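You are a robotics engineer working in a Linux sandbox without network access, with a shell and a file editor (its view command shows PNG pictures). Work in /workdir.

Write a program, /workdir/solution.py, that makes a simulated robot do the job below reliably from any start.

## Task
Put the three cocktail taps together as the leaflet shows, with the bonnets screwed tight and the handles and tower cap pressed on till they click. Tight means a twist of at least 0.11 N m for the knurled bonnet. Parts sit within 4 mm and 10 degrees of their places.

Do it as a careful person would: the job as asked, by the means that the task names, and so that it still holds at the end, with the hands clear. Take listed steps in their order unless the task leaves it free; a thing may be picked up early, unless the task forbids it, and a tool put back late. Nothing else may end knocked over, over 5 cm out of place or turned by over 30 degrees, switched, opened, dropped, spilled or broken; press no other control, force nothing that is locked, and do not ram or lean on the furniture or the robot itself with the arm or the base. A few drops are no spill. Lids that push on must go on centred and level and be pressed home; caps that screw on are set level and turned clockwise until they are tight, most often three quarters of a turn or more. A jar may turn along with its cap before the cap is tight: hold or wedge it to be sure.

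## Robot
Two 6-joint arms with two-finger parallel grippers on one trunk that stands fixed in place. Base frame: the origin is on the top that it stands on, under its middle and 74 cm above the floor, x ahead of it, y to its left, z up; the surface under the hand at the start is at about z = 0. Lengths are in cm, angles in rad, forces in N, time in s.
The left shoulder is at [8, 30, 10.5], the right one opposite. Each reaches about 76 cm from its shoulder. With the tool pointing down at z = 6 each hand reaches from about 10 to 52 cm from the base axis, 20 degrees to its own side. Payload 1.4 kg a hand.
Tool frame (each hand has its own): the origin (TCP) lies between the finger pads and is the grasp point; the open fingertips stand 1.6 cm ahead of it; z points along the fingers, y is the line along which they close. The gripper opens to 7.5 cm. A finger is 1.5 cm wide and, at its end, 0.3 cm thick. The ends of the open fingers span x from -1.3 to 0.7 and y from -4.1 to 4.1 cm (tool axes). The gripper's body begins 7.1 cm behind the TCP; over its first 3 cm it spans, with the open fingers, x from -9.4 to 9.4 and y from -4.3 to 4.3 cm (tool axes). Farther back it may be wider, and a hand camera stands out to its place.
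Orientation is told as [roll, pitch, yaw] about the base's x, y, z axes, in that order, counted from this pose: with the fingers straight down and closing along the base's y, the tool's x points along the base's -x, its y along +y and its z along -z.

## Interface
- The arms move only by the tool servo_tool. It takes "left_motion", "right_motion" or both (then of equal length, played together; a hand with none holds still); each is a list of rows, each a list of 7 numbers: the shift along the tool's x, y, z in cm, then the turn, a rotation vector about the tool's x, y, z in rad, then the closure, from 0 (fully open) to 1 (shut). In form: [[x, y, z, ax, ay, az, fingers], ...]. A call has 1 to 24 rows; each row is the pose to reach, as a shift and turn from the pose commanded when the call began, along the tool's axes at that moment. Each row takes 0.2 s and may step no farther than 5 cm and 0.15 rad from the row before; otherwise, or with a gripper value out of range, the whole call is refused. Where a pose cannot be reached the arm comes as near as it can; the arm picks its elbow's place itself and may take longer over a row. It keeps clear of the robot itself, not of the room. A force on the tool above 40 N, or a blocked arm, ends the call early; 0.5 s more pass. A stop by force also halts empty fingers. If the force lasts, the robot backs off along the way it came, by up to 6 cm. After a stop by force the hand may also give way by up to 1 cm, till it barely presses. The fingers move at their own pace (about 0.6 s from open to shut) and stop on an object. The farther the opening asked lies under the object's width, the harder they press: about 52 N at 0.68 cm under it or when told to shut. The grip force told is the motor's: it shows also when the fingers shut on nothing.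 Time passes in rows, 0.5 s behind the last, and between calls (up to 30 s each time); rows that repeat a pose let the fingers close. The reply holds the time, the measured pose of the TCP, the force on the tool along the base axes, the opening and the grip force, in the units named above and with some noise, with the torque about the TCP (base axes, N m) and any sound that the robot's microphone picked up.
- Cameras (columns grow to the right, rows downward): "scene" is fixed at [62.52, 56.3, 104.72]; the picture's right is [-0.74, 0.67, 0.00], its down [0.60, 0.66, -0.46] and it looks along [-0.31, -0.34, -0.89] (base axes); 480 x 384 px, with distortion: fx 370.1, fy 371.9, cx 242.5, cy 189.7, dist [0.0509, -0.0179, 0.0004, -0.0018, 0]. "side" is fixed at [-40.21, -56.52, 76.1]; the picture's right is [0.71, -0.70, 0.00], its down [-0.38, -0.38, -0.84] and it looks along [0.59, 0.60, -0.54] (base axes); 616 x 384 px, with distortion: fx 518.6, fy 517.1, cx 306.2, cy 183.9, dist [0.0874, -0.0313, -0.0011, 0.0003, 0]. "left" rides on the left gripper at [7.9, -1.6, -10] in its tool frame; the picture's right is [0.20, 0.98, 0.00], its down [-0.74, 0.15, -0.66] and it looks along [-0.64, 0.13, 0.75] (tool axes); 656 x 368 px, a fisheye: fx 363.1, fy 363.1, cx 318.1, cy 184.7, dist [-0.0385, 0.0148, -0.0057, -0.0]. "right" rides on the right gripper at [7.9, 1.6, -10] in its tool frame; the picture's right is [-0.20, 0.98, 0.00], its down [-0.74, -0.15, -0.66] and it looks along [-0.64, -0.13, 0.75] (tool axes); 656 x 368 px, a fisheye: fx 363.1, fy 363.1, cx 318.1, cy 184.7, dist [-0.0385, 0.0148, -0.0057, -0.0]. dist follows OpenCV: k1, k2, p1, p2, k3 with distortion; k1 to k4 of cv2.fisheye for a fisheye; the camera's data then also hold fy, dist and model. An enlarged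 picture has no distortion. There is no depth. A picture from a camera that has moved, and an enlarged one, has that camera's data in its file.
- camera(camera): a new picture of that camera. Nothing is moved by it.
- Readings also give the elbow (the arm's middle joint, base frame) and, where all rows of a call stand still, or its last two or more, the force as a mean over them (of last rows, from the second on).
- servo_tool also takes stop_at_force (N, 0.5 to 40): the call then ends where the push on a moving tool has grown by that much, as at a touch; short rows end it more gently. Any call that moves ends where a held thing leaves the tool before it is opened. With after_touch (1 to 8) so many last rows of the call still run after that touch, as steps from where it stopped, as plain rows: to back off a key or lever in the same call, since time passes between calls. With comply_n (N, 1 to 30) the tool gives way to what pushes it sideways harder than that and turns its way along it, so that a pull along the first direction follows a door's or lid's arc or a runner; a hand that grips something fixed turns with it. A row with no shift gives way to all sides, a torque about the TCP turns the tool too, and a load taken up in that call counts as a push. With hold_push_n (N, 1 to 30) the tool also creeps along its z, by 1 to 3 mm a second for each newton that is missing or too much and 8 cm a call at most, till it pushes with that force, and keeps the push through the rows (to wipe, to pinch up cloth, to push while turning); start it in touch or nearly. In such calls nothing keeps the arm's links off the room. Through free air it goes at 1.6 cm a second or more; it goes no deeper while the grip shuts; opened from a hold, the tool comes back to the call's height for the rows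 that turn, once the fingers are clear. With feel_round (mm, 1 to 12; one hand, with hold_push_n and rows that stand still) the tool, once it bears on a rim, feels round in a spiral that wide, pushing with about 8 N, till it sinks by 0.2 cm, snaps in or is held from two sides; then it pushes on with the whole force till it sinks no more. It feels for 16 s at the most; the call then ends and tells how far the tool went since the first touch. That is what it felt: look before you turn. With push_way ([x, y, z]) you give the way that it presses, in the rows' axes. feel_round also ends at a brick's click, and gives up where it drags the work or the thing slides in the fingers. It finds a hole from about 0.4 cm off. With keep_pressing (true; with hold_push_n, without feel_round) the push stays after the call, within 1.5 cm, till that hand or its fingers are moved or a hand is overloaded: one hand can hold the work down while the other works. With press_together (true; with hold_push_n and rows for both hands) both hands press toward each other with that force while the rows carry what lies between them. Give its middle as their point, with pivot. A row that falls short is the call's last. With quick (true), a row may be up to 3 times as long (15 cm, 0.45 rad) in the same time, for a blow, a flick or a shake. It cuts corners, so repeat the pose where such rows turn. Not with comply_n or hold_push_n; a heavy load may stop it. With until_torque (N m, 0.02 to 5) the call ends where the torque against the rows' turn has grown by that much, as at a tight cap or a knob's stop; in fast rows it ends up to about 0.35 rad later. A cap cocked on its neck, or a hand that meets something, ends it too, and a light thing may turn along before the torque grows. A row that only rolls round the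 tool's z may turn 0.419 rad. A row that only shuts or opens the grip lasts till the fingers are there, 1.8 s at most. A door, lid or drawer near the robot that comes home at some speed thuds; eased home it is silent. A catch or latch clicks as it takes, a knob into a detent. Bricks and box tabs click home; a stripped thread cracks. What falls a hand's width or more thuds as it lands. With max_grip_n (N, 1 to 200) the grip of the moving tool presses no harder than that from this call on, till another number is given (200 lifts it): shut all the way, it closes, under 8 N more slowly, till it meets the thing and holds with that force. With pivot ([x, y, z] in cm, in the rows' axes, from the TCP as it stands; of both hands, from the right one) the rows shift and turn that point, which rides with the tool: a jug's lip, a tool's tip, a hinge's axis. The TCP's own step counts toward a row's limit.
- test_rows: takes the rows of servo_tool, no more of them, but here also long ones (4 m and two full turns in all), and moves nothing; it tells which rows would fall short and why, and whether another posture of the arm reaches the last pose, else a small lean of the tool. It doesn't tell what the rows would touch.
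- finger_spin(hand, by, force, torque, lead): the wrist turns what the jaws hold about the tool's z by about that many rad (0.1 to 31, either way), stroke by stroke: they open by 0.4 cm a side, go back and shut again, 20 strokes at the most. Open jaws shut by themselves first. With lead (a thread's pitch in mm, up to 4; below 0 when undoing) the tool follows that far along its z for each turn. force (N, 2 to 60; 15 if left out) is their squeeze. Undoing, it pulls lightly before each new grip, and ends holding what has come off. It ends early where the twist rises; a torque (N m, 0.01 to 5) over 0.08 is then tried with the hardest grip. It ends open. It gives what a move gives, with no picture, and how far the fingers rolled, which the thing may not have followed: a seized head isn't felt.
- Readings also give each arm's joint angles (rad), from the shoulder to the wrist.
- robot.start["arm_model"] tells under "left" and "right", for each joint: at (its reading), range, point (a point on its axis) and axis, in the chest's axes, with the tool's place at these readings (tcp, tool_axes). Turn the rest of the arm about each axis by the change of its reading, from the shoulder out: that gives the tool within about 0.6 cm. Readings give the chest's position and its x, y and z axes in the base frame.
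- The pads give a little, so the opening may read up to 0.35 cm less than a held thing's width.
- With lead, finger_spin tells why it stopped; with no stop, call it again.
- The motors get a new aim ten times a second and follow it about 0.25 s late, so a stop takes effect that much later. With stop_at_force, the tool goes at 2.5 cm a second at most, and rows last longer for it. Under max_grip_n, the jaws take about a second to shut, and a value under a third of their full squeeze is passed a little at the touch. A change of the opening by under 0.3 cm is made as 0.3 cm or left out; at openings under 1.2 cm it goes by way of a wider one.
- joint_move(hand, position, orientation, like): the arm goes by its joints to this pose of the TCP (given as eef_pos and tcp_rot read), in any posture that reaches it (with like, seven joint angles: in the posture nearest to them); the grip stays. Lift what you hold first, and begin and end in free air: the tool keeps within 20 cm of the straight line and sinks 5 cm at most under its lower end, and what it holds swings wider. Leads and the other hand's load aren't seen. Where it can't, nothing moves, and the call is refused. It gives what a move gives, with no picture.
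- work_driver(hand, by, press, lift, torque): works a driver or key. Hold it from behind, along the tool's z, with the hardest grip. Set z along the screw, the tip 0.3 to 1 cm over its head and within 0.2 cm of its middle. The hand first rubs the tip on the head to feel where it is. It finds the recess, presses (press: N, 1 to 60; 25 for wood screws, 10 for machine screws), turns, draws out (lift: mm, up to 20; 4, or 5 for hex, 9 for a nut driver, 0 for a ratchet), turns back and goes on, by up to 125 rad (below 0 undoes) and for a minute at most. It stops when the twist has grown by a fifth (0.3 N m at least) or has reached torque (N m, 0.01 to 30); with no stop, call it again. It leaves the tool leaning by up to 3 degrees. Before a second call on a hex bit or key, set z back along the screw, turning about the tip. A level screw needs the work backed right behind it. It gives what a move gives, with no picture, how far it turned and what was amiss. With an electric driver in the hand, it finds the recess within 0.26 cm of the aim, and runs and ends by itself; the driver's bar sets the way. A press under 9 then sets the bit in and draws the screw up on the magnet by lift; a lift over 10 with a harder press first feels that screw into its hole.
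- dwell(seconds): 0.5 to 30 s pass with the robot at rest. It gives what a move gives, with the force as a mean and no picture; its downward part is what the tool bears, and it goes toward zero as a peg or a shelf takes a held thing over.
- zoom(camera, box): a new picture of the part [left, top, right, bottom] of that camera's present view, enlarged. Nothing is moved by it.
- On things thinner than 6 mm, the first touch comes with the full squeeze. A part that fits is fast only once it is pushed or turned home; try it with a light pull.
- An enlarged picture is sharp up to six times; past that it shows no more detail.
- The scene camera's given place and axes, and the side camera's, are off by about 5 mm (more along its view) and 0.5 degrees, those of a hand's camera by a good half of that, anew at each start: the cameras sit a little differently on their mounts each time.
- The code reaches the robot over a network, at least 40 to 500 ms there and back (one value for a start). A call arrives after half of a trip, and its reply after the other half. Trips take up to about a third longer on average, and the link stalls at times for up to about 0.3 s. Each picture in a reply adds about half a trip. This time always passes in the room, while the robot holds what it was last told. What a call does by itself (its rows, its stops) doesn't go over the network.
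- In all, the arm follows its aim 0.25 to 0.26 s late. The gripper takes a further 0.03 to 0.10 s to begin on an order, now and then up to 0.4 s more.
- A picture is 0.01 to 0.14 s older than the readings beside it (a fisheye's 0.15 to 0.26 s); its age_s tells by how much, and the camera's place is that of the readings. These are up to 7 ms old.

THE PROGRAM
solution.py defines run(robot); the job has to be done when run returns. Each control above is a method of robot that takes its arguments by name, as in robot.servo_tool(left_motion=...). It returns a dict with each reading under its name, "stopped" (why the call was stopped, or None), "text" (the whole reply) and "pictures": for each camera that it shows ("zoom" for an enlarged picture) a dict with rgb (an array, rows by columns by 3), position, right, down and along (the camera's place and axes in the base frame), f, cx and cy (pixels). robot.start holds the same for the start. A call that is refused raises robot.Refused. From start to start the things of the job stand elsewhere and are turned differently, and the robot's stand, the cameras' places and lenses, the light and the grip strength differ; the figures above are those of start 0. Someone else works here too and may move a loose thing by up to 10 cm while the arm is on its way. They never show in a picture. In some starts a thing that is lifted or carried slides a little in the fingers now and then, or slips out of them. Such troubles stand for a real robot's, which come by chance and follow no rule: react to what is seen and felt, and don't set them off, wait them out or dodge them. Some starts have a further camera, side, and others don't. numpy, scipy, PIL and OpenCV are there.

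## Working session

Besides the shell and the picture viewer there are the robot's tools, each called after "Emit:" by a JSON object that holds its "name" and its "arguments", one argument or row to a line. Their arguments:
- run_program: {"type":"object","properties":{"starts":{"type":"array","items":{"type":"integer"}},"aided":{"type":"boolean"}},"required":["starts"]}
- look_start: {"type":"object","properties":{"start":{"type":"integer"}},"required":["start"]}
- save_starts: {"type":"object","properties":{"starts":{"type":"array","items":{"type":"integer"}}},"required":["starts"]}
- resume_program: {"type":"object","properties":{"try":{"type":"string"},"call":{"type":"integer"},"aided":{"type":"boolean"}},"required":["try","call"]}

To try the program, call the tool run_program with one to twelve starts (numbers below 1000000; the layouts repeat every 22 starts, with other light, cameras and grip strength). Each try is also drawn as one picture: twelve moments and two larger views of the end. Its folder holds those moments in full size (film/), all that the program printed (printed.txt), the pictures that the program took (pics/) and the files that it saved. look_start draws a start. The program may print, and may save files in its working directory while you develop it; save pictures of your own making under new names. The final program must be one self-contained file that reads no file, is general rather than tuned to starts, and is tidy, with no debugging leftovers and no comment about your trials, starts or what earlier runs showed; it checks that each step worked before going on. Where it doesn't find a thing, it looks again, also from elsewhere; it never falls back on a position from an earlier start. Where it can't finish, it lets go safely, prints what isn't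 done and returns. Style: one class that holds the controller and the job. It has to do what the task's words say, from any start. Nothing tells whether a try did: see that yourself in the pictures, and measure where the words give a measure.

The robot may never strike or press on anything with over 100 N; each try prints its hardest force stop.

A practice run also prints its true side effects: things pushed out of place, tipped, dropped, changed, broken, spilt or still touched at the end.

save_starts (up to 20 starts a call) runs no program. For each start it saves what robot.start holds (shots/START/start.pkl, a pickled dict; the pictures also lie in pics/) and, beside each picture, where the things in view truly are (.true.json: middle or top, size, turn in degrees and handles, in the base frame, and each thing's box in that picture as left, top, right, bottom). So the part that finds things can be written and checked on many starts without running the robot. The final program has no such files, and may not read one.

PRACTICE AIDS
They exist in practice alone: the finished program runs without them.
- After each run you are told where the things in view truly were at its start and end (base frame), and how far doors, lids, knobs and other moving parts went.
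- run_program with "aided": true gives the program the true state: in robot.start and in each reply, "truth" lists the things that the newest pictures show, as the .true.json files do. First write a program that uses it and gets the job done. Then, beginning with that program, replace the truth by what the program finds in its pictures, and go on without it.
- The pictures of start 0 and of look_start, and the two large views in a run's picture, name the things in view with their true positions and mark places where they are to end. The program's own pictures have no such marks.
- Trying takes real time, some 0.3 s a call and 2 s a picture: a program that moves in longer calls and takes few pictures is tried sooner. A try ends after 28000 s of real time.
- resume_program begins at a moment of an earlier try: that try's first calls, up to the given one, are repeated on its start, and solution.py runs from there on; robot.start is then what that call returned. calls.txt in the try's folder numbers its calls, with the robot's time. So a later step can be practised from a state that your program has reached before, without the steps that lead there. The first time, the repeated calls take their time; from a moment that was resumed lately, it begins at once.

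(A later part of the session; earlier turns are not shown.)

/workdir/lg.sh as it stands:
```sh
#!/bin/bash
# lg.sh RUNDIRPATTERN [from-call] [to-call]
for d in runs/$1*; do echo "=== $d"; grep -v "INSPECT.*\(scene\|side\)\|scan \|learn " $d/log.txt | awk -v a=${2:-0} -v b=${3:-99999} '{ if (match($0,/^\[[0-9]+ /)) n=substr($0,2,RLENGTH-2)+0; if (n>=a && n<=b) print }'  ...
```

Emit:
{"name": "run_program", "arguments": {
  "starts": [242,245,248,254,261,263],
  "aided": true
}}

```text
start 242: the program ran to its end; ended at 628 s after 232 calls; force stops 0; side effects: none; picture: runs/051_start242/film.png
truly, at the start (base frame, cm): drip tray middle [20.8, 38.8, 1.1], turned -96.0 degrees; drip grate middle [36.8, 38.4, 1.6], turned -93.0 degrees; negroni badge middle [45.1, -16.4, 4.7], turned -86.0 degrees; valve lever middle [39.4, -9.7, 2.8], turned -86.0 degrees; nylon bush middle [10.6, 6.1, 0.5], turned -78.0 degrees; spritz badge middle [45.5, -23.3, 4.7], turned -86.0 degrees; valve lever middle [39.9, -16.7, 2.8], turned -86.0 degrees; nylon bush middle [11.7, -4.3, 0.5], turned -94.0 degrees; mojito badge middle [44.6, -9.4, 4.7], turned -86.0 degrees; valve lever middle [40.4, -23.7, 2.8], turned -86.0 degrees; nylon bush middle [13.5, -18.1, 0.5], turned -116.0 degrees; tower cap middle [47.0, 30.5, 1.5], turned -90.0 degrees; knurled bonnet middle [30.3, -15.0, 1.1], turned -70.0 degrees; tap handle middle [49.8, -9.0, 5.5], turned -86.0 degrees; knurled bonnet middle [15.4, -22.5, 1.1], turned -93.0 degrees; tap handle middle [50.3, -16.0, 5.5], turned -86.0 degrees
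truly, at the end (base frame, cm): drip tray middle [27.4, 10.6, 1.7], turned -90.0 degrees; drip grate middle [27.4, 10.6, 2.6], turned -90.0 degrees; negroni badge middle [45.1, -16.4, 4.7], turned -86.0 degrees; valve lever middle [39.4, -9.7, 2.8], turned -86.0 degrees; nylon bush middle [10.6, 6.1, 0.5], turned -78.0 degrees; spritz badge middle [45.5, -23.3, 4.7], turned -86.0 degrees; valve lever middle [39.9, -16.7, 2.8], turned -86.0 degrees; nylon bush middle [11.7, -4.3, 0.5], turned -94.0 degrees; mojito badge middle [44.6, -9.4, 4.7], turned -86.0 degrees; valve lever middle [40.4, -23.7, 2.8], turned -86.0 degrees; nylon bush middle [13.5, -18.1, 0.5], turned -116.0 degrees; tower cap middle [47.0, 30.5, 1.5], turned -90.0 degrees; knurled bonnet middle [30.3, -15.0, 1.1], turned -70.0 degrees; tap handle middle [49.8, -9.0, 5.5], turned -86.0 degrees; knurled bonnet middle [15.4, -22.5, 1.1], turned -93.0 degrees; tap handle middle [50.3, -16.0, 5.5], turned -86.0 degrees
LEFT ['cap', 'red', 'orange', 'green', 'lever', 'bush', 'bonnet', 'handle', 'lever', 'lever', 'bush', 'bush', 'bonnet', 'bonnet', 'handle', 'handle']
calls 232 real 671

start 245: the program ran to its end; ended at 454 s after 175 calls; force stops 0; side effects: none; picture: runs/051_start245/film.png
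truly, at the start (base frame, cm): drip tray middle [24.0, 41.8, 1.1], turned -101.0 degrees; drip grate middle [40.0, 42.8, 1.6], turned -82.0 degrees; negroni badge middle [36.8, -23.3, 4.7], turned -95.0 degrees; valve lever middle [32.2, -15.9, 2.8], turned -95.0 degrees; nylon bush middle [15.0, 5.7, 0.5], turned -51.0 degrees; spritz badge middle [36.2, -30.3, 4.7], turned -95.0 degrees; valve lever middle [31.6, -22.9, 2.8], turned -95.0 degrees; nylon bush middle [21.3, -16.3, 0.5], turned -80.0 degrees; mojito badge middle [37.4, -16.3, 4.7], turned -95.0 degrees; valve lever middle [31.1, -29.9, 2.8], turned -95.0 degrees; nylon bush middle [24.8, -28.6, 0.5], turned -57.0 degrees; tower cap middle [48.0, 25.4, 1.5], turned -95.0 degrees; knurled bonnet middle [34.0, -9.0, 1.1], turned -98.0 degrees; tap handle middle [42.6, -16.8, 5.5], turned -95.0 degrees; knurled bonnet middle [14.7, -14.8, 1.1], turned -55.0 degrees; tap handle middle [42.0, -23.7, 5.5], turned -95.0 degrees
truly, at the end (base frame, cm): drip tray middle [27.4, 10.4, 1.7], turned -90.0 degrees; drip grate middle [27.3, 10.5, 2.6], turned -90.0 degrees; negroni badge middle [36.8, -23.3, 4.7], turned -95.0 degrees; valve lever middle [32.2, -15.9, 2.8], turned -95.0 degrees; nylon bush middle [15.0, 5.7, 0.5], turned -51.0 degrees; spritz badge middle [36.2, -30.3, 4.7], turned -95.0 degrees; valve lever middle [31.6, -22.9, 2.8], turned -95.0 degrees; nylon bush middle [21.3, -16.3, 0.5], turned -80.0 degrees; mojito badge middle [37.4, -16.3, 4.7], turned -95.0 degrees; valve lever middle [31.1, -29.9, 2.8], turned -95.0 degrees; nylon bush middle [24.8, -28.6, 0.5], turned -57.0 degrees; tower cap middle [48.0, 25.4, 1.5], turned -95.0 degrees; knurled bonnet middle [34.0, -9.0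, 1.1], turned -98.0 degrees; tap handle middle [42.6, -16.8, 5.5], turned -95.0 degrees; knurled bonnet middle [14.7, -14.8, 1.1], turned -55.0 degrees; tap handle middle [42.0, -23.7, 5.5], turned -95.0 degrees
LEFT ['cap', 'red', 'orange', 'green', 'lever', 'bush', 'bonnet', 'handle', 'lever', 'lever', 'bush', 'bush', 'bonnet', 'bonnet', 'handle', 'handle']
calls 175 real 506

start 248: the program ran to its end; ended at 473 s after 207 calls; force stops 0; side effects: none; picture: runs/051_start248/film.png
truly, at the start (base frame, cm): drip tray middle [22.4, 43.2, 1.1], turned -107.0 degrees; drip grate middle [37.2, 42.0, 1.6], turned -97.0 degrees; negroni badge middle [40.6, -21.6, 4.7], turned -99.0 degrees; valve lever middle [36.5, -13.9, 2.8], turned -99.0 degrees; nylon bush middle [29.1, -11.8, 0.5], turned -92.0 degrees; spritz badge middle [39.5, -28.5, 4.7], turned -99.0 degrees; valve lever middle [35.4, -20.8, 2.8], turned -99.0 degrees; nylon bush middle [12.0, -11.4, 0.5], turned -74.0 degrees; mojito badge middle [41.7, -14.7, 4.7], turned -99.0 degrees; valve lever middle [34.4, -27.7, 2.8], turned -99.0 degrees; nylon bush middle [24.8, -26.9, 0.5], turned -80.0 degrees; tower cap middle [48.1, 35.6, 1.5], turned -78.0 degrees; knurled bonnet middle [15.3, -6.5, 1.1], turned -101.0 degrees; tap handle middle [46.8, -15.5, 5.5], turned -99.0 degrees; knurled bonnet middle [17.1, -24.2, 1.1], turned -96.0 degrees; tap handle middle [45.7, -22.4, 5.5], turned -99.0 degrees
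truly, at the end (base frame, cm): drip tray middle [27.4, 10.5, 1.7], turned 90.0 degrees; drip grate middle [27.5, 10.5, 2.6], turned -90.0 degrees; negroni badge middle [40.6, -21.6, 4.7], turned -99.0 degrees; valve lever middle [36.5, -13.9, 2.8], turned -99.0 degrees; nylon bush middle [29.1, -11.8, 0.5], turned -92.0 degrees; spritz badge middle [39.5, -28.5, 4.7], turned -99.0 degrees; valve lever middle [35.4, -20.8, 2.8], turned -99.0 degrees; nylon bush middle [12.0, -11.4, 0.5], turned -74.0 degrees; mojito badge middle [41.7, -14.7, 4.7], turned -99.0 degrees; valve lever middle [34.4, -27.7, 2.8], turned -99.0 degrees; nylon bush middle [24.8, -26.9, 0.5], turned -80.0 degrees; tower cap middle [48.1, 35.6, 1.5], turned -78.0 degrees; knurled bonnet middle [15.3, -6.5, 1.1], turned -101.0 degrees; tap handle middle [46.8, -15.5, 5.5], turned -99.0 degrees; knurled bonnet middle [17.1, -24.2, 1.1], turned -96.0 degrees; tap handle middle [45.7, -22.4, 5.5], turned -99.0 degrees
LEFT ['cap', 'red', 'orange', 'green', 'lever', 'bush', 'bonnet', 'handle', 'lever', 'lever', 'bush', 'bush', 'bonnet', 'bonnet', 'handle', 'handle']
calls 207 real 612

start 254: the program ran to its end; ended at 464 s after 197 calls; force stops 0; side effects: none; picture: runs/051_start254/film.png
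truly, at the start (base frame, cm): drip tray middle [23.4, 39.4, 1.1], turned -103.0 degrees; drip grate middle [38.3, 37.6, 1.6], turned -93.0 degrees; negroni badge middle [48.0, -17.8, 4.7], turned -107.0 degrees; valve lever middle [45.1, -9.6, 2.8], turned -107.0 degrees; nylon bush middle [23.1, -8.8, 0.5], turned -95.0 degrees; spritz badge middle [46.0, -24.5, 4.7], turned -107.0 degrees; valve lever middle [43.0, -16.3, 2.8], turned -107.0 degrees; nylon bush middle [29.6, -10.3, 0.5], turned -78.0 degrees; mojito badge middle [50.1, -11.1, 4.7], turned -107.0 degrees; valve lever middle [41.0, -23.0, 2.8], turned -107.0 degrees; nylon bush middle [23.5, -27.6, 0.5], turned -115.0 degrees; tower cap middle [47.3, 34.5, 1.5], turned -89.0 degrees; knurled bonnet middle [16.4, -5.3, 1.1], turned -83.0 degrees; tap handle middle [55.0, -12.7, 5.5], turned -107.0 degrees; knurled bonnet middle [15.5, -22.5, 1.1], turned -77.0 degrees; tap handle middle [53.0, -19.4, 5.5], turned -107.0 degrees
truly, at the end (base frame, cm): drip tray middle [27.3, 10.4, 1.7], turned -90.0 degrees; drip grate middle [27.2, 10.4, 2.6], turned -90.0 degrees; negroni badge middle [48.0, -17.8, 4.7], turned -107.0 degrees; valve lever middle [45.1, -9.6, 2.8], turned -107.0 degrees; nylon bush middle [23.1, -8.8, 0.5], turned -95.0 degrees; spritz badge middle [46.0, -24.5, 4.7], turned -107.0 degrees; valve lever middle [43.0, -16.3, 2.8], turned -107.0 degrees; nylon bush middle [29.6, -10.3, 0.5], turned -78.0 degrees; mojito badge middle [50.1, -11.1, 4.7], turned -107.0 degrees; valve lever middle [41.0, -23.0, 2.8], turned -107.0 degrees; nylon bush middle [23.5, -27.6, 0.5], turned -115.0 degrees; tower cap middle [47.3, 34.5, 1.5], turned -89.0 degrees; knurled bonnet middle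 [16.4, -5.3, 1.1], turned -83.0 degrees; tap handle middle [55.0, -12.7, 5.5], turned -107.0 degrees; knurled bonnet middle [15.5, -22.5, 1.1], turned -77.0 degrees; tap handle middle [53.0, -19.4, 5.5], turned -107.0 degrees
LEFT ['cap', 'red', 'orange', 'green', 'lever', 'bush', 'bonnet', 'handle', 'lever', 'lever', 'bush', 'bush', 'bonnet', 'bonnet', 'handle', 'handle']
calls 197 real 577

start 261: the program ran to its end; ended at 316 s after 144 calls; force stops 0; side effects: none; picture: runs/051_start261/film.png
truly, at the start (base frame, cm): drip tray middle [20.1, 42.0, 1.1], turned -101.0 degrees; drip grate middle [36.3, 39.8, 1.6], turned -99.0 degrees; negroni badge middle [42.2, -17.9, 4.7], turned -103.0 degrees; valve lever middle [38.7, -9.9, 2.8], turned -103.0 degrees; nylon bush middle [25.7, -6.6, 0.5], turned -86.0 degrees; spritz badge middle [40.6, -24.7, 4.7], turned -103.0 degrees; valve lever middle [37.1, -16.7, 2.8], turned -103.0 degrees; nylon bush middle [28.4, -15.8, 0.5], turned -117.0 degrees; mojito badge middle [43.7, -11.1, 4.7], turned -103.0 degrees; valve lever middle [35.5, -23.5, 2.8], turned -103.0 degrees; nylon bush middle [26.4, -32.6, 0.5], turned -104.0 degrees; tower cap middle [47.6, 28.9, 1.5], turned -95.0 degrees; knurled bonnet middle [15.0, -1.8, 1.1], turned -58.0 degrees; tap handle middle [48.8, -12.2, 5.5], turned -103.0 degrees; knurled bonnet middle [19.0, -10.2, 1.1], turned -63.0 degrees; tap handle middle [47.2, -19.1, 5.5], turned -103.0 degrees
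truly, at the end (base frame, cm): drip tray middle [27.3, 10.5, 1.7], turned -90.0 degrees; drip grate middle [27.3, 10.5, 2.6], turned -90.0 degrees; negroni badge middle [42.2, -17.9, 4.7], turned -103.0 degrees; valve lever middle [38.7, -9.9, 2.8], turned -103.0 degrees; nylon bush middle [25.7, -6.6, 0.5], turned -86.0 degrees; spritz badge middle [40.6, -24.7, 4.7], turned -103.0 degrees; valve lever middle [37.1, -16.7, 2.8], turned -103.0 degrees; nylon bush middle [28.4, -15.8, 0.5], turned -117.0 degrees; mojito badge middle [43.7, -11.1, 4.7], turned -103.0 degrees; valve lever middle [35.5, -23.5, 2.8], turned -103.0 degrees; nylon bush middle [26.4, -32.6, 0.5], turned -104.0 degrees; tower cap middle [47.6, 28.9, 1.5], turned -95.0 degrees; knurled bonnet middle [15.0, -1.8, 1.1], turned -58.0 degrees; tap handle middle [48.8, -12.2, 5.5], turned -103.0 degrees; knurled bonnet middle [19.0, -10.2, 1.1], turned -63.0 degrees; tap handle middle [47.2, -19.1, 5.5], turned -103.0 degrees
LEFT ['cap', 'red', 'orange', 'green', 'lever', 'bush', 'bonnet', 'handle', 'lever', 'lever', 'bush', 'bush', 'bonnet', 'bonnet', 'handle', 'handle']
calls 144 real 381

start 263: the program ran to its end; ended at 1304 s after 459 calls; force stops 0; side effects: none; picture: runs/051_start263/film.png
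truly, at the start (base frame, cm): drip tray middle [21.9, 43.3, 1.1], turned -85.0 degrees; drip grate middle [39.0, 38.1, 1.6], turned -97.0 degrees; negroni badge middle [40.3, -22.8, 4.7], turned -64.0 degrees; valve lever middle [32.6, -18.7, 2.8], turned -64.0 degrees; nylon bush middle [15.7, 3.3, 0.5], turned -61.0 degrees; spritz badge middle [43.3, -29.1, 4.7], turned -64.0 degrees; valve lever middle [35.6, -25.0, 2.8], turned -64.0 degrees; nylon bush middle [24.8, -18.0, 0.5], turned -121.0 degrees; mojito badge middle [37.2, -16.5, 4.7], turned -64.0 degrees; valve lever middle [38.6, -31.3, 2.8], turned -64.0 degrees; nylon bush middle [18.2, -21.3, 0.5], turned -126.0 degrees; tower cap middle [49.1, 28.4, 1.5], turned -99.0 degrees; knurled bonnet middle [12.5, -3.0, 1.1], turned -128.0 degrees; tap handle middle [41.9, -14.2, 5.5], turned -64.0 degrees; knurled bonnet middle [14.1, -13.8, 1.1], turned -115.0 degrees; tap handle middle [45.0, -20.5, 5.5], turned -64.0 degrees
truly, at the end (base frame, cm): drip tray middle [27.3, 10.6, 1.7], turned -91.0 degrees; drip grate middle [27.4, 10.5, 2.6], turned -91.0 degrees; negroni badge middle [40.3, -22.8, 4.7], turned -64.0 degrees; valve lever middle [32.6, -18.7, 2.8], turned -64.0 degrees; nylon bush middle [15.7, 3.3, 0.5], turned -61.0 degrees; spritz badge middle [43.3, -29.1, 4.7], turned -64.0 degrees; valve lever middle [35.6, -25.0, 2.8], turned -64.0 degrees; nylon bush middle [24.8, -18.0, 0.5], turned -121.0 degrees; mojito badge middle [37.2, -16.5, 4.7], turned -64.0 degrees; valve lever middle [38.6, -31.3, 2.8], turned -64.0 degrees; nylon bush middle [18.2, -21.3, 0.5], turned -126.0 degrees; tower cap middle [49.1, 28.4, 1.5], turned -99.0 degrees; knurled bonnet middle [12.5,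 -3.0, 1.1], turned -128.0 degrees; tap handle middle [41.9, -14.2, 5.5], turned -64.0 degrees; knurled bonnet middle [14.1, -13.8, 1.1], turned -115.0 degrees; tap handle middle [45.0, -20.5, 5.5], turned -64.0 degrees
191 the grate does not show where it was put
346 a pose is out of the left arm's reach
LEFT ['cap', 'red', 'orange', 'green', 'lever', 'bush', 'bonnet', 'handle', 'lever', 'lever', 'bush', 'bush', 'bonnet', 'bonnet', 'handle', 'handle']
calls 459 real 1560
```

```bash
cd /workdir; for s in 242 245 248 254 261; do echo == $s; grep -A200 "STEP tray" runs/051_start$s/log.txt | grep "STEP\|fetch\|carry\|SEEN\|SETB\|stopped\|release" | grep -v "stop_at_force': 8" | cut -c1-165; done
```

```text
== 242
[88 201s] STEP tray [-12.1   0.    0.6]
[88 201s] fetch tray left tilt 27.0 w 0.35 [0. 1. 0.]
[97 223s] carry tray 65 68 top 6.08 tilt 2.61 cpu 1.1
[103 236s] release off mm [ 1.2  0.2 -0.3] deg [-0.3 -0.6  0.2] F [-1.9, -0.5, 0.1] T [0.17, -0.02, -0.02] w 0.26 51.7
[109 248s] SEEN tray False [-12.27   3.53   1.23] up [0.14 0.02] yaw -0.03 true [27.1, 14.0, 2.4] [1.3, 3.5] -90.0 0
[124 290s] SEEN tray False [-12.29   3.49   1.25] up [ 0.04 -0.02] yaw 0.07 true [27.1, 14.0, 2.4] [1.3, 3.5] -90.0 0
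[137 321s] SEEN tray False [-12.26   3.51   1.25] up [ 0.23 -0.14] yaw 0.01 true [27.1, 14.0, 2.4] [1.3, 3.5] -90.0 0
[151 359s] SEEN tray False [-12.26   3.55   1.24] up [0.   0.06] yaw 0.08 true [27.1, 14.1, 2.4] [1.3, 3.5] -90.0 0
[166 400s] SEEN tray False [-12.19   3.65   0.96] up [-0.16  1.51] yaw -0.45 true [27.1, 14.1, 2.4] [1.3, 3.5] -90.0 0
[180 442s] SEEN tray False [-12.4   0.    0.9] up [ 4.21 -0.02] yaw -0.14 true [27.1, 10.6, 2.1] [0.6, 3.5] -90.0 4
[195 484s] SEEN tray True [-11.98   0.06   0.6 ] up [ 0.01 -0.01] yaw 0.32 true [27.4, 10.6, 1.7] [0.6, 2.8] -90.0 0
[195 484s] STEP grate [-12.1   0.    1. ]
[195 484s] fetch grate left tilt 40.0 w 1.05 [-0. -1. -0.]
[204 510s] carry grate 68 126 top 25.55 tilt 29.95 cpu 40.8
[212 563s] release off mm [ 0.  -0.5  1.1] deg [-0.3 -0.3  0. ] F [-0.8, 2.0, -0.2] T [-0.08, -0.04, -0.01] w 1.04 52.4
[218 574s] SEEN grate False [-11.9  -3.6   2.1] up [-0.09  5.29] yaw 0.01 true [27.5, 7.0, 3.7] [1.0, 6.3] -90.0 5
[231 615s] SEEN grate True [-11.95   0.06   1.01] up [-0.01  0.01] yaw -0.0 true [27.4, 10.6, 2.6] [1.0, 4.2] -90.0 0
== 245
[70 163s] STEP tray [-12.1   0.    0.6]
[70 163s] fetch tray left tilt 25.0 w 0.35 [-0. -1. -0.]
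[80 185s] carry tray 65 67 top 5.87 tilt 1.4 cpu 0.9
[89 201s] release off mm [ 1.2  1.6 -0.7] deg [-0.3 -0.1  0.6] F [-1.5, -0.4, 1.2] T [0.16, -0.1, -0.02] w 0.26 59.3
[95 212s] SEEN tray False [-12.27   3.36   0.99] up [-0.68 -1.76] yaw -179.39 true [27.1, 13.9, 2.1] [0.6, 3.6] -89.0 2
[109 246s] SEEN tray True [-11.87  -0.03   0.6 ] up [0.   0.01] yaw -180.0 true [27.4, 10.4, 1.7] [0.6, 2.8] -90.0 0
[109 246s] STEP grate [-12.1   0.    1. ]
[109 246s] fetch grate left tilt 40.0 w 1.05 [-0. -1. -0.]
[119 271s] carry grate 68 150 top 12.2 tilt 1.05 cpu 31.8
[128 313s] release off mm [ 0.4 -0.3  1.2] deg [ 0.2 -0.1 -0.2] F [0.3, -0.9, 0.8] T [0.01, 0.07, -0.06] w 1.04 59.0
[134 322s] SEEN grate False [-11.63  -3.88   2.77] up [-0.03 -0.16] yaw -0.04 true [27.5, 6.6, 4.4] [2.8, 6.0] -90.0 0
[148 363s] SEEN grate False [-11.83  -3.91   2.76] up [ 1.66 -0.29] yaw -0.31 true [27.4, 6.6, 4.4] [2.8, 6.0] -90.0 0
[161 402s] SEEN grate False [-11.68   0.08   1.95] up [-12.13  -0.19] yaw 0.13 true [27.3, 10.6, 3.5] [1.0, 5.9] -90.0 13
[174 445s] SEEN grate True [-12.02   0.02   1.02] up [-0.01 -0.05] yaw -0.02 true [27.3, 10.5, 2.6] [1.0, 4.2] -90.0 0
== 248
[119 219s] STEP tray [-12.1   0.    0.6]
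[119 219s] fetch tray left tilt 10.0 w 0.35 [-1. -0. -0.]
[127 235s] carry tray 74 143 top 26.11 tilt 33.65 cpu 38.7
[137 284s] release off mm [-0.   1.3 -1.6] deg [ 0.3 -0.1 -0.2] F [0.7, -2.0, 1.7] T [0.3, 0.05, 0.01] w 0.27 50.7
[143 293s] SEEN tray False [-15.81   0.56   1.24] up [-0.3  0. ] yaw -0.48 true [23.5, 11.1, 2.4] [1.3, 3.5] 90.0 0
[156 320s] SEEN tray False [-15.82   0.16   1.13] up [ 6.8  -0.04] yaw -0.48 true [23.7, 10.6, 2.3] [0.6, 4.0] 89.0 7
[170 355s] SEEN tray True [-12.03  -0.06   0.6 ] up [-0.02  0.  ] yaw -0.02 true [27.4, 10.5, 1.7] [0.6, 2.8] 90.0 0
[170 355s] STEP grate [-12.1   0.    1. ]
[170 355s] fetch grate left tilt 40.0 w 1.05 [0. 1. 0.]
[179 379s] carry grate 77 181 top 11.5 tilt 12.0 cpu 24.1
[187 420s] release off mm [ 0.6  0.3 -0.2] deg [-0.  -0.5 -0.1] F [-1.6, -1.7, 6.8] T [0.11, 0.35, 0.04] w 1.03 51.2
[193 429s] SEEN grate False [-11.83  -3.59   2.09] up [-0.26  5.08] yaw -179.39 true [27.5, 7.1, 3.7] [1.0, 6.3] -90.0 5
[206 464s] SEEN grate True [-11.88   0.03   1.01] up [-0.02  0.03] yaw -179.83 true [27.5, 10.5, 2.6] [1.0, 4.2] -90.0 0
== 254
[106 219s] STEP tray [-12.1   0.    0.6]
[106 219s] fetch tray left tilt 25.0 w 0.35 [-0. -1. -0.]
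[116 237s] carry tray 59 64 top 6.76 tilt 1.83 cpu 2.0
[122 249s] release off mm [ 2.7 -0.3  0.1] deg [-0.1 -0.2 -0. ] F [-1.6, -0.3, 1.5] T [0.13, 0.12, 0.02] w 0.25 55.0
[128 258s] SEEN tray False [-12.09   2.97   0.95] up [ 0.   -1.77] yaw 179.48 true [27.3, 13.4, 2.1] [0.6, 3.6] -90.0 2
[141 292s] SEEN tray True [-12.1  -0.1   0.6] up [-0.03  0.  ] yaw 179.79 true [27.3, 10.4, 1.7] [0.6, 2.8] -90.0 0
[141 292s] STEP grate [-12.1   0.    1. ]
[141 292s] fetch grate left tilt 30.0 w 1.05 [-0. -1. -0.]
[150 316s] carry grate 59 135 top 11.88 tilt 1.64 cpu 32.2
[161 364s] release off mm [0.2 2.  0.4] deg [-0.1 -0.1 -0.1] F [0.7, -2.7, 4.8] T [0.11, 0.2, 0.02] w 1.02 55.1
[167 372s] SEEN grate False [-11.99  -3.88   2.95] up [0.13 0.11] yaw -0.2 true [27.5, 6.6, 4.4] [2.8, 6.0] -90.0 0
[181 412s] SEEN grate False [-12.05  -3.87   2.11] up [-0.06  5.2 ] yaw -0.63 true [27.3, 6.8, 3.7] [1.0, 6.3] -90.0 5
[196 455s] SEEN grate True [-12.12  -0.14   1.01] up [-0.    0.02] yaw -0.09 true [27.2, 10.4, 2.6] [1.0, 4.2] -90.0 0
== 261
[70 142s] STEP tray [-12.1   0.    0.6]
[70 142s] fetch tray left tilt 25.0 w 0.35 [-0. -1. -0.]
[82 167s] carry tray 72 75 top 7.16 tilt 1.87 cpu 1.8
[88 178s] release off mm [ 1.1 -0.7 -1.6] deg [-0.  -0.3 -0. ] F [-2.1, 1.0, 4.0] T [0.11, 0.11, -0.04] w 0.27 50.8
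[94 187s] SEEN tray False [-11.7    3.17   0.6 ] up [-0.49  0.07] yaw 178.94 true [27.3, 13.7, 2.1] [0.6, 3.6] -90.0 2
[107 215s] SEEN tray True [-12.06   0.07   0.6 ] up [ 0.01 -0.  ] yaw 179.86 true [27.3, 10.5, 1.7] [0.6, 2.8] -90.0 0
[107 215s] STEP grate [-12.1   0.    1. ]
[107 215s] fetch grate left tilt 40.0 w 1.05 [0. 1. 0.]
[116 234s] carry grate 77 134 top 9.03 tilt 1.01 cpu 19.1
[124 267s] release off mm [ 0.3 -0.3  1.4] deg [-0.2 -0.1  0.1] F [-1.1, 3.8, -0.7] T [-0.09, -0.04, -0.02] w 1.01 50.8
[130 275s] SEEN grate False [-12.16  -3.71   2.08] up [-0.3   4.85] yaw -179.45 true [27.2, 7.0, 3.7] [1.0, 6.3] -90.0 5
[143 307s] SEEN grate True [-12.08   0.03   1.02] up [-0.03  0.01] yaw -179.75 true [27.3, 10.5, 2.6] [1.0, 4.2] -90.0 0
```

```bash
cd /workdir && grep -A400 "STEP grate" runs/051_start263/log.txt | grep -v "checkpoint\|approach off" | cut -c1-170 | head -120
```

```text
[163 328s] STEP grate [-12.1   0.    1. ]
[163 328s] fetch grate left tilt 30.0 w 1.05 [0. 1. 0.]
[166 337s] INSPECT grate left sure match 0.8 paint 0.59 share 0.69 own 0.45 n 688 at [-0.43 27.9  -0.28] -6.96 tilt 0.33
[174 351s] lifted off mm [0. 0. 0.] deg [ 0. -0. -0.] F [1.3, -0.2, -1.5] T [0.05, -0.06, 0.0] w 1.04 50.8
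[174 351s] carry grate 56 62 top 6.81 tilt 1.61 cpu 1.3
[176 355s] measure_grip match 0.73 1280 sh 0.67 moved mm [ 2.1 37.4 -0.1] deg [-0.1 -0.  -0.3]
[177 355s] measure_grip match 0.76 1072 sh 0.7 moved mm [ -0.9 -37.3  -0. ] deg [0.1 0.1 0.1]
[178 355s] sight_place match 0.81 167 sh 0.33 moved mm [ 1.  -0.6 -0.1] deg [ 0.1 -0.3 -0.1]
[185 370s]    > {'stop_at_force': 8} ['stopped in row 4 (left hand): FORCE']
[185 370s]   low off mm [ 5.  -1.1  8.2] deg [-0.2 -1.4  0.5] F [-2.7, 1.2, 8.5] T [-0.14, 0.31, -0.03] w 1.04 50.9
[185 370s]         true [28.1, 14.5, 5.3] [3.4, 7.2] -90.0 1
[185 370s] release off mm [ 5.  -1.1  5.7] deg [-0.2 -1.4  0.5] F [-2.7, 1.2, 8.5] T [-0.14, 0.31, -0.03] w 1.04 50.9
[185 370s]     true [28.1, 14.5, 5.3] [3.4, 7.2] -90.0 1
[190 378s] sight_place match 0.8 538 sh 0.53 moved mm [ 1.7 -1.4 -0.4] deg [-0.2  0.  -0.1]
[191 378s] sight_long match 0.59 1086 sh 0.93 moved mm [ 16.4 -40.2  14.3] deg [ 1.5 10.8  2.5]
[191 378s] SETBACK the grate does not show where it was put true [29.0, 14.4, 4.2] [1.5, 6.8] -88.0 10
[191 378s] FIND grate
[193 387s] SCAN 193 left grate 3
[194 387s] INSPECT grate left no match 0.56 paint 0.46 share 0.95 own 0.34 n 1060 at [-10.79   7.06   2.67] 3.2 tilt 12.99
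[195 387s] INSPECT grate left no match 0.46 paint 0.48 share 0.81 own 0.27 n 910 at [-10.09   7.54   0.63] 0.64 tilt 8.07
[196 387s] INSPECT grate left sure match 0.76 paint 0.49 share 0.88 own 0.49 n 1024 at [-10.67   3.92   2.55] 2.88 tilt 13.11
[198 405s] INSPECT grate left sure match 0.75 paint 0.49 share 0.99 own 0.37 n 1342 at [-10.53   3.84   2.64] 2.39 tilt 9.57
[198 405s] FOUND grate 38 [30.07 14.43  4.2 ] tilt 9.57 true [29.0, 14.4, 4.2] [1.5, 6.8] -88.0 10
[198 405s] SHOVE grate [-10.53   3.84   2.64]
[198 405s]   prod left [-7.43 13.83  5.06] z [ 0.38 -0.66 -0.64]
[201 432s] INSPECT grate left sure match 0.7 paint 0.75 share 1.0 own 0.28 n 745 at [-10.47   3.83   2.51] 2.62 tilt 9.84
[210 462s] shoved [-6.26 14.93  2.64] -4.95 59 true [30.6, 14.2, 3.8] [0.6, 7.1] -71.0 15
[210 462s] FIND grate
[214 470s] SCAN 214 left grate 1
[215 470s] INSPECT grate left sure match 0.78 paint 0.51 share 0.5 own 0.44 n 510 at [-9.12  3.88  2.26] 19.96 tilt 14.69
[217 481s] INSPECT grate left sure match 0.72 paint 0.48 share 0.92 own 0.5 n 1312 at [-9.06  3.67  2.24] 19.5 tilt 15.19
[217 481s] FOUND grate 23 [31.69 14.33  3.76] tilt 15.19 true [30.6, 14.2, 3.8] [0.6, 7.1] -71.0 15
[217 481s] SHOVE grate [-9.06  3.67  2.24]
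[217 481s]   prod left [-9.03 14.05  4.54] z [ 0.2  -0.74 -0.64]
[220 506s] INSPECT grate left sure match 0.7 paint 0.79 share 0.99 own 0.2 n 671 at [-9.67  4.97  2.04] 19.22 tilt 16.16
[228 531s] shoved [-4.13  9.75  2.24] -17.04 46 true [30.9, 14.1, 3.8] [0.6, 6.9] -74.0 16
[228 531s] FIND grate
[231 537s] SCAN 231 left grate 3
[232 537s] INSPECT grate left no match 0.57 paint 0.27 share 0.64 own 0.38 n 709 at [-8.99  3.31  1.84] 15.98 tilt 18.29
[233 537s] INSPECT grate left sure match 0.76 paint 0.45 share 0.63 own 0.5 n 599 at [-10.17   6.56   1.41] 16.58 tilt 13.65
[235 557s] INSPECT grate left sure match 0.74 paint 0.56 share 0.98 own 0.53 n 1375 at [-8.83  3.49  2.22] 16.14 tilt 15.24
[237 567s] SCAN 237 left grate 1
[239 577s] SCAN 239 left grate 3
[240 577s] INSPECT grate left no match 0.46 paint 0.67 share 0.56 own 0.26 n 598 at [-7.08  3.16  0.27] 8.02 tilt 5.81
[241 577s] INSPECT grate left no match 0.54 paint 0.72 share 0.65 own 0.3 n 752 at [-6.76 -3.44  1.66] 16.57 tilt 16.28
[242 577s] INSPECT grate left no match 0.45 paint 0.74 share 0.59 own 0.27 n 650 at [-7.03  7.39  0.49] 2.75 tilt 12.42
[243 577s] SCAN 243 scene grate 0
[244 577s] SCAN 244 side grate 3
[245 577s] INSPECT grate side sure match 0.83 paint 0.92 share 0.97 own 0.38 n 693 at [-8.17 12.98  1.1 ] 158.96 tilt 18.62
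[247 610s] INSPECT grate left no match 0.26 paint 0.51 share 0.97 own 0.13 n 1215 at [-9.67  9.41  2.25] 162.42 tilt 25.85
[248 610s] SCAN 248 scene grate 3
[249 610s] INSPECT grate scene sure match 0.76 paint 0.79 share 0.64 own 0.38 n 486 at [-7.66 -0.18  1.02] 15.69 tilt 18.08
[251 624s] INSPECT grate left sure match 0.72 paint 0.47 share 1.0 own 0.51 n 1262 at [-8.81  3.53  2.3 ] 16.24 tilt 15.28
[252 624s] SCAN 252 side grate 3
[253 624s] INSPECT grate side sure match 0.83 paint 0.88 share 0.96 own 0.43 n 688 at [-7.97 12.8   1.02] 160.82 tilt 18.66
[255 639s] INSPECT grate left no match 0.28 paint 0.51 share 0.94 own 0.18 n 1141 at [-9.44  9.15  1.9 ] 162.44 tilt 25.81
[257 649s] SCAN 257 left grate 3
[258 649s] INSPECT grate left no match 0.62 paint 0.83 share 0.55 own 0.31 n 558 at [-9.44  5.94  1.46] 15.94 tilt 6.61
[261 664s] SCAN 261 right grate 2
[262 664s] INSPECT grate right no match 0.82 paint 0.5 share 0.05 own 0.14 n 52 at [  5.46 -29.45  -0.09] 22.07 tilt 1.91
[263 664s] INSPECT grate right no match 0.31 paint 0.79 share 0.43 own 0.1 n 397 at [-0.6   0.97  0.62] 0.53 tilt 5.51
[266 683s] SCAN 266 left grate 3
[267 683s] INSPECT grate left no match 0.48 paint 0.58 share 0.2 own 0.23 n 227 at [-12.59   4.27   1.42] 8.56 tilt 9.33
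[268 683s] INSPECT grate left no match 0.42 paint 0.69 share 0.2 own 0.16 n 192 at [-8.24  4.67  0.39] 19.51 tilt 6.88
[269 683s] INSPECT grate left no match 0.6 paint 0.0 share 0.01 own 0.0 n 13 at [ 4.64 12.62  1.48] 3.67 tilt 21.17
[272 707s] SCAN 272 left grate 3
[273 707s] INSPECT grate left sure match 0.72 paint 0.42 share 0.62 own 0.4 n 744 at [-9.    3.44  2.38] 16.35 tilt 16.86
[275 719s] INSPECT grate left sure match 0.75 paint 0.61 share 1.0 own 0.61 n 1349 at [-8.74  3.64  2.35] 16.51 tilt 15.13
[275 719s] FOUND grate 249 [32.02 14.29  3.87] tilt 15.13 true [30.9, 14.1, 3.8] [0.6, 6.9] -74.0 16
[275 719s] SHOVE grate [-8.74  3.64  2.35]
[275 719s]   prod left [-8.92 14.87  4.68] z [-0.1  -0.29 -0.95]
[278 750s] INSPECT grate left sure match 0.75 paint 0.46 share 0.82 own 0.55 n 781 at [-9.    3.62  2.12] 16.16 tilt 15.63
[284 765s] shoved [-9.54  3.25  2.35] 27.56 52 true [29.7, 13.7, 4.0] [1.2, 6.8] -65.0 9
[284 765s] FIND grate
[287 772s] SCAN 287 left grate 3
[288 772s] INSPECT grate left no match 0.63 paint 0.58 share 0.82 own 0.34 n 960 at [-11.43   6.65   2.37] 26.07 tilt 12.89
[289 772s] INSPECT grate left no match 0.61 paint 0.8 share 0.71 own 0.33 n 823 at [-6.6  -3.46  1.8 ] 25.49 tilt 8.06
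[291 788s] SCAN 291 left grate 2
[292 788s] INSPECT grate left sure match 0.78 paint 0.64 share 0.92 own 0.43 n 1063 at [-9.73  3.23  2.34] 25.34 tilt 8.63
[294 802s] INSPECT grate left sure match 0.73 paint 0.46 share 0.98 own 0.43 n 1409 at [-9.75  3.1   2.46] 25.32 tilt 8.7
[294 802s] FOUND grate 52 [30.82 13.75  4.02] tilt 8.7 true [29.7, 13.7, 4.0] [1.2, 6.8] -65.0 9
[296 809s] sight_place match 0.69 300 sh 0.37 moved mm [ 0.4 -0.5  0.3] deg [ 0. -0.  0.]
[297 809s] sight_long match 0.84 199 sh 0.65 moved mm [-12.3  -2.6   6.3] deg [ 0.  -0.4  6.9]
[297 809s] SEEN tray False [-13.16  -0.11   1.23] up [-0.43 -0.06] yaw 6.44 true [26.1, 10.3, 2.4] [1.3, 3.5] -84.0 0
[297 809s] nudge [ 1.03 -0.01 -0.79]
[297 809s]   prod right [-18.98   2.8    2.61] z [ 0.44  0.27 -0.85]
[302 833s] sight_place match 0.8 202 sh 0.46 moved mm [-1.7  1.6  0.1] deg [ 0.2 -0.  -0.1]
[308 845s] nudged True [1.15 0.13 0.01] -4.06
[311 852s] sight_place match 0.8 525 sh 0.58 moved mm [-0.3  0.1  0.2] deg [-0.  -0.1  0.2]
[312 852s] sight_long match 0.83 174 sh 0.62 moved mm [ 1.5 -1.5  3.2] deg [-1.5 -0.1 -0. ]
[312 852s] SEEN tray False [-11.85  -0.17   0.92] up [-0.11  1.49] yaw 2.35 true [27.1, 10.4, 2.4] [1.1, 3.8] -87.0 2
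[312 852s] nudge [-0.24  0.48 -0.29]
[312 852s]   prod left [-10.93 -13.23   2.74] z [ 0.51  0.28 -0.81]
[316 870s] sight_place match 0.73 380 sh 0.71 moved mm [ 2.1  0.9 -0.2] deg [-0.1  0.3  0.1]
[322 881s] nudged True [-0.02  0.48 -0.01] -0.0
[325 886s] sight_place match 0.82 319 sh 0.39 moved mm [ 0.6 -0.6 -0.1] deg [-0.3 -0.   0.1]
[326 886s] sight_long match 0.77 179 sh 0.64 moved mm [ 1.  -2.2  3.1] deg [-0.1  4.   1.5]
[326 886s] SEEN tray False [-11.88   0.09   0.92] up [3.98 0.15] yaw 3.81 true [27.1, 10.5, 2.4] [0.6, 4.3] -88.0 5
[326 886s] nudge [ 0.07 -0.1  -0.47]
[326 886s]   prod right [-18.02   8.85   2.55] z [ 0.51  0.71 -0.49]
[331 912s] sight_place match 0.64 189 sh 0.44 moved mm [-3.3  0.1 -0.4] deg [ 0.2 -0.1  0.1]
[337 924s] nudged True [ 0.25  0.02 -0.02] -2.66
[341 939s] sight_place match 0.81 377 sh 0.43 moved mm [ 0.5 -0.9 -0.7] deg [-0.1  0.2 -0. ]
[342 939s] sight_long match 0.82 163 sh 0.55 moved mm [-2.8 -0.6 -0.2] deg [ 0.  -0.1 -1.7]
[342 939s] SEEN tray True [-12.11   0.05   0.6 ] up [0.01 0.  ] yaw -0.24 true [27.3, 10.6, 1.7] [0.6, 2.8] -90.0 0
[342 939s] fetch grate left tilt 30.0 w 1.05 [0. 1. 0.]
[346 954s] INSPECT grate left sure match 0.8 paint 0.44 share 0.65 own 0.44 n 595 at [-8.63  2.64  1.82] 15.38 tilt 9.43
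[346 954s] SETBACK a pose is out of the left arm's reach true [31.0, 13.5, 3.3] [0.6, 6.1] -74.0 9
[346 954s] FIND grate
[350 968s] SCAN 350 left grate 3
[351 968s] INSPECT grate left no match 0.7 paint 0.55 share 0.6 own 0.39 n 664 at [-7.98  1.94  1.48] 15.91 tilt 11.18
[352 968s] INSPECT grate left no match 0.61 paint 0.67 share 0.62 own 0.32 n 663 at [-8.71  3.44  0.39] 15.02 tilt 12.52
[353 968s] INSPECT grate left no match 0.63 paint 0.73 share 0.57 own 0.35 n 661 at [-7.92  0.87  1.34] 15.81 tilt 10.24
[355 990s] SCAN 355 left grate 3
[356 990s] INSPECT grate left sure match 0.75 paint 0.54 share 0.96 own 0.49 n 1076 at [-8.53  2.96  1.69] 15.71 tilt 9.15
[358 1004s] INSPECT grate left sure match 0.74 paint 0.37 share 1.0 own 0.52 n 1401 at [-8.44  2.89  1.85] 15.88 tilt 9.0
[358 1004s] FOUND grate 66 [32.15 13.49  3.41] tilt 9.0 true [31.0, 13.5, 3.3] [0.6, 6.1] -74.0 9
[358 1004s] SHOVE grate [-8.44  2.89  1.85]
[358 1004s]   prod left [-13.79  11.55   5.33] z [ 0.2  -0.74 -0.64]
[361 1033s] INSPECT grate left sure match 0.68 paint 0.89 share 1.0 own 0.27 n 705 at [-8.32  2.71  1.82] 15.82 tilt 9.12
```

```bash
cd /workdir && W=190 ./lg.sh 051_start263 176 186; W=170 ./lg.sh 051_start242 109 182 | grep -v "sight_place\|sight_long"; python3 show.py r051_start263 c3 w520 176 178 190
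```

```text
=== runs/051_start263
[176 355s] measure_grip match 0.73 1280 sh 0.67 moved mm [2.1 37.4 -0.1] deg [-0.1 -0. -0.3]
[177 355s] measure_grip match 0.76 1072 sh 0.7 moved mm [-0.9 -37.3 -0. ] deg [0.1 0.1 0.1]
[178 355s] sight_place match 0.81 167 sh 0.33 moved mm [1. -0.6 -0.1] deg [0.1 -0.3 -0.1]
[184 368s] approach off mm [3.2 -1.2 2.3] deg [-0.1 -0.8 0.3] F [-1.9, 1.6, 8.1] T [-0.16, -0.33, -0.07] w 1.04 51.3
[185 370s] > {'stop_at_force': 8} ['stopped in row 4 (left hand): FORCE']
[185 370s] low off mm [5. -1.1 8.2] deg [-0.2 -1.4 0.5] F [-2.7, 1.2, 8.5] T [-0.14, 0.31, -0.03] w 1.04 50.9
[185 370s] true [28.1, 14.5, 5.3] [3.4, 7.2] -90.0 1
[185 370s] release off mm [5. -1.1 5.7] deg [-0.2 -1.4 0.5] F [-2.7, 1.2, 8.5] T [-0.14, 0.31, -0.03] w 1.04 50.9
[185 370s] true [28.1, 14.5, 5.3] [3.4, 7.2] -90.0 1
=== runs/051_start242
[109 248s] SEEN tray False [-12.27 3.53 1.23] up [0.14 0.02] yaw -0.03 true [27.1, 14.0, 2.4] [1.3, 3.5] -90.0 0
[109 248s] nudge [0.18 0. 0. ]
[109 248s] prod right [-17.77 4.03 2.66] z [0.44 0.27 -0.85]
[116 275s] approach off mm [0.1 0.8 0.4] deg [0.4 -0.1 0. ] F [1.0, 0.2, 1.3] T [-0.04, 0.0, 0.01] w 0.0 40.1
[120 283s] nudged True [0.18 -0. -0. ] 0.0
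[124 290s] SEEN tray False [-12.29 3.49 1.25] up [0.04 -0.02] yaw 0.07 true [27.1, 14.0, 2.4] [1.3, 3.5] -90.0 0
[124 290s] nudge [0.19 -0. -0.01]
[124 290s] prod right [-17.79 3.98 2.76] z [0.41 0.42 -0.81]
[129 307s] approach off mm [0.5 0.2 -0.7] deg [0.2 -0. 0.1] F [-0.4, -1.9, -0.3] T [0.03, 0.0, -0.01] w 0.0 40.6
[133 315s] nudged True [0.19 0. -0. ] 0.0
[137 321s] SEEN tray False [-12.26 3.51 1.25] up [0.23 -0.14] yaw 0.01 true [27.1, 14.0, 2.4] [1.3, 3.5] -90.0 0
[137 321s] nudge [0.18 -0.03 -0. ]
[137 321s] prod right [-17.88 3.89 2.69] z [0.36 0.38 -0.85]
[142 338s] approach off mm [0.9 -0.1 0.3] deg [0.1 -0. 0.2] F [-1.6, -0.4, 1.6] T [-0.02, -0.01, -0.03] w 0.0 36.5
[146 346s] nudged True [0.18 0. -0. ] 0.0
[151 359s] SEEN tray False [-12.26 3.55 1.24] up [0. 0.06] yaw 0.08 true [27.1, 14.1, 2.4] [1.3, 3.5] -90.0 0
[151 359s] nudge [0.16 0.01 -0.01]
[151 359s] prod right [-17.76 4.04 2.75] z [0.41 0.42 -0.81]
[157 382s] approach off mm [1. 0.5 0.5] deg [0. 0.4 0. ] F [0.4, 0.3, 0.7] T [-0.03, 0.01, -0.06] w 0.0 35.9
[161 390s] nudged True [0.16 0. -0. ] 0.0
[166 400s] SEEN tray False [-12.19 3.65 0.96] up [-0.16 1.51] yaw -0.45 true [27.1, 14.1, 2.4] [1.3, 3.5] -90.0 0
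[166 400s] nudge [0.11 -3.35 0.06]
[166 400s] prod left [-11.5 16.53 2.06] z [0.15 -0.5 -0.85]
[172 422s] approach off mm [0.1 -0.4 0.6] deg [-0.2 0. -0.1] F [0.4, -1.0, 0.1] T [-0.05, 0.02, 0.0] w 0.0 39.9
[176 432s] nudged True [-0.03 -3.35 0.09] 0.0
[180 442s] SEEN tray False [-12.4 0. 0.9] up [4.21 -0.02] yaw -0.14 true [27.1, 10.6, 2.1] [0.6, 3.5] -90.0 4
[180 442s] nudge [0.6 -0. 0.02]
[180 442s] prod right [-17.8 0.51 2.73] z [0.41 0.42 -0.81]
```

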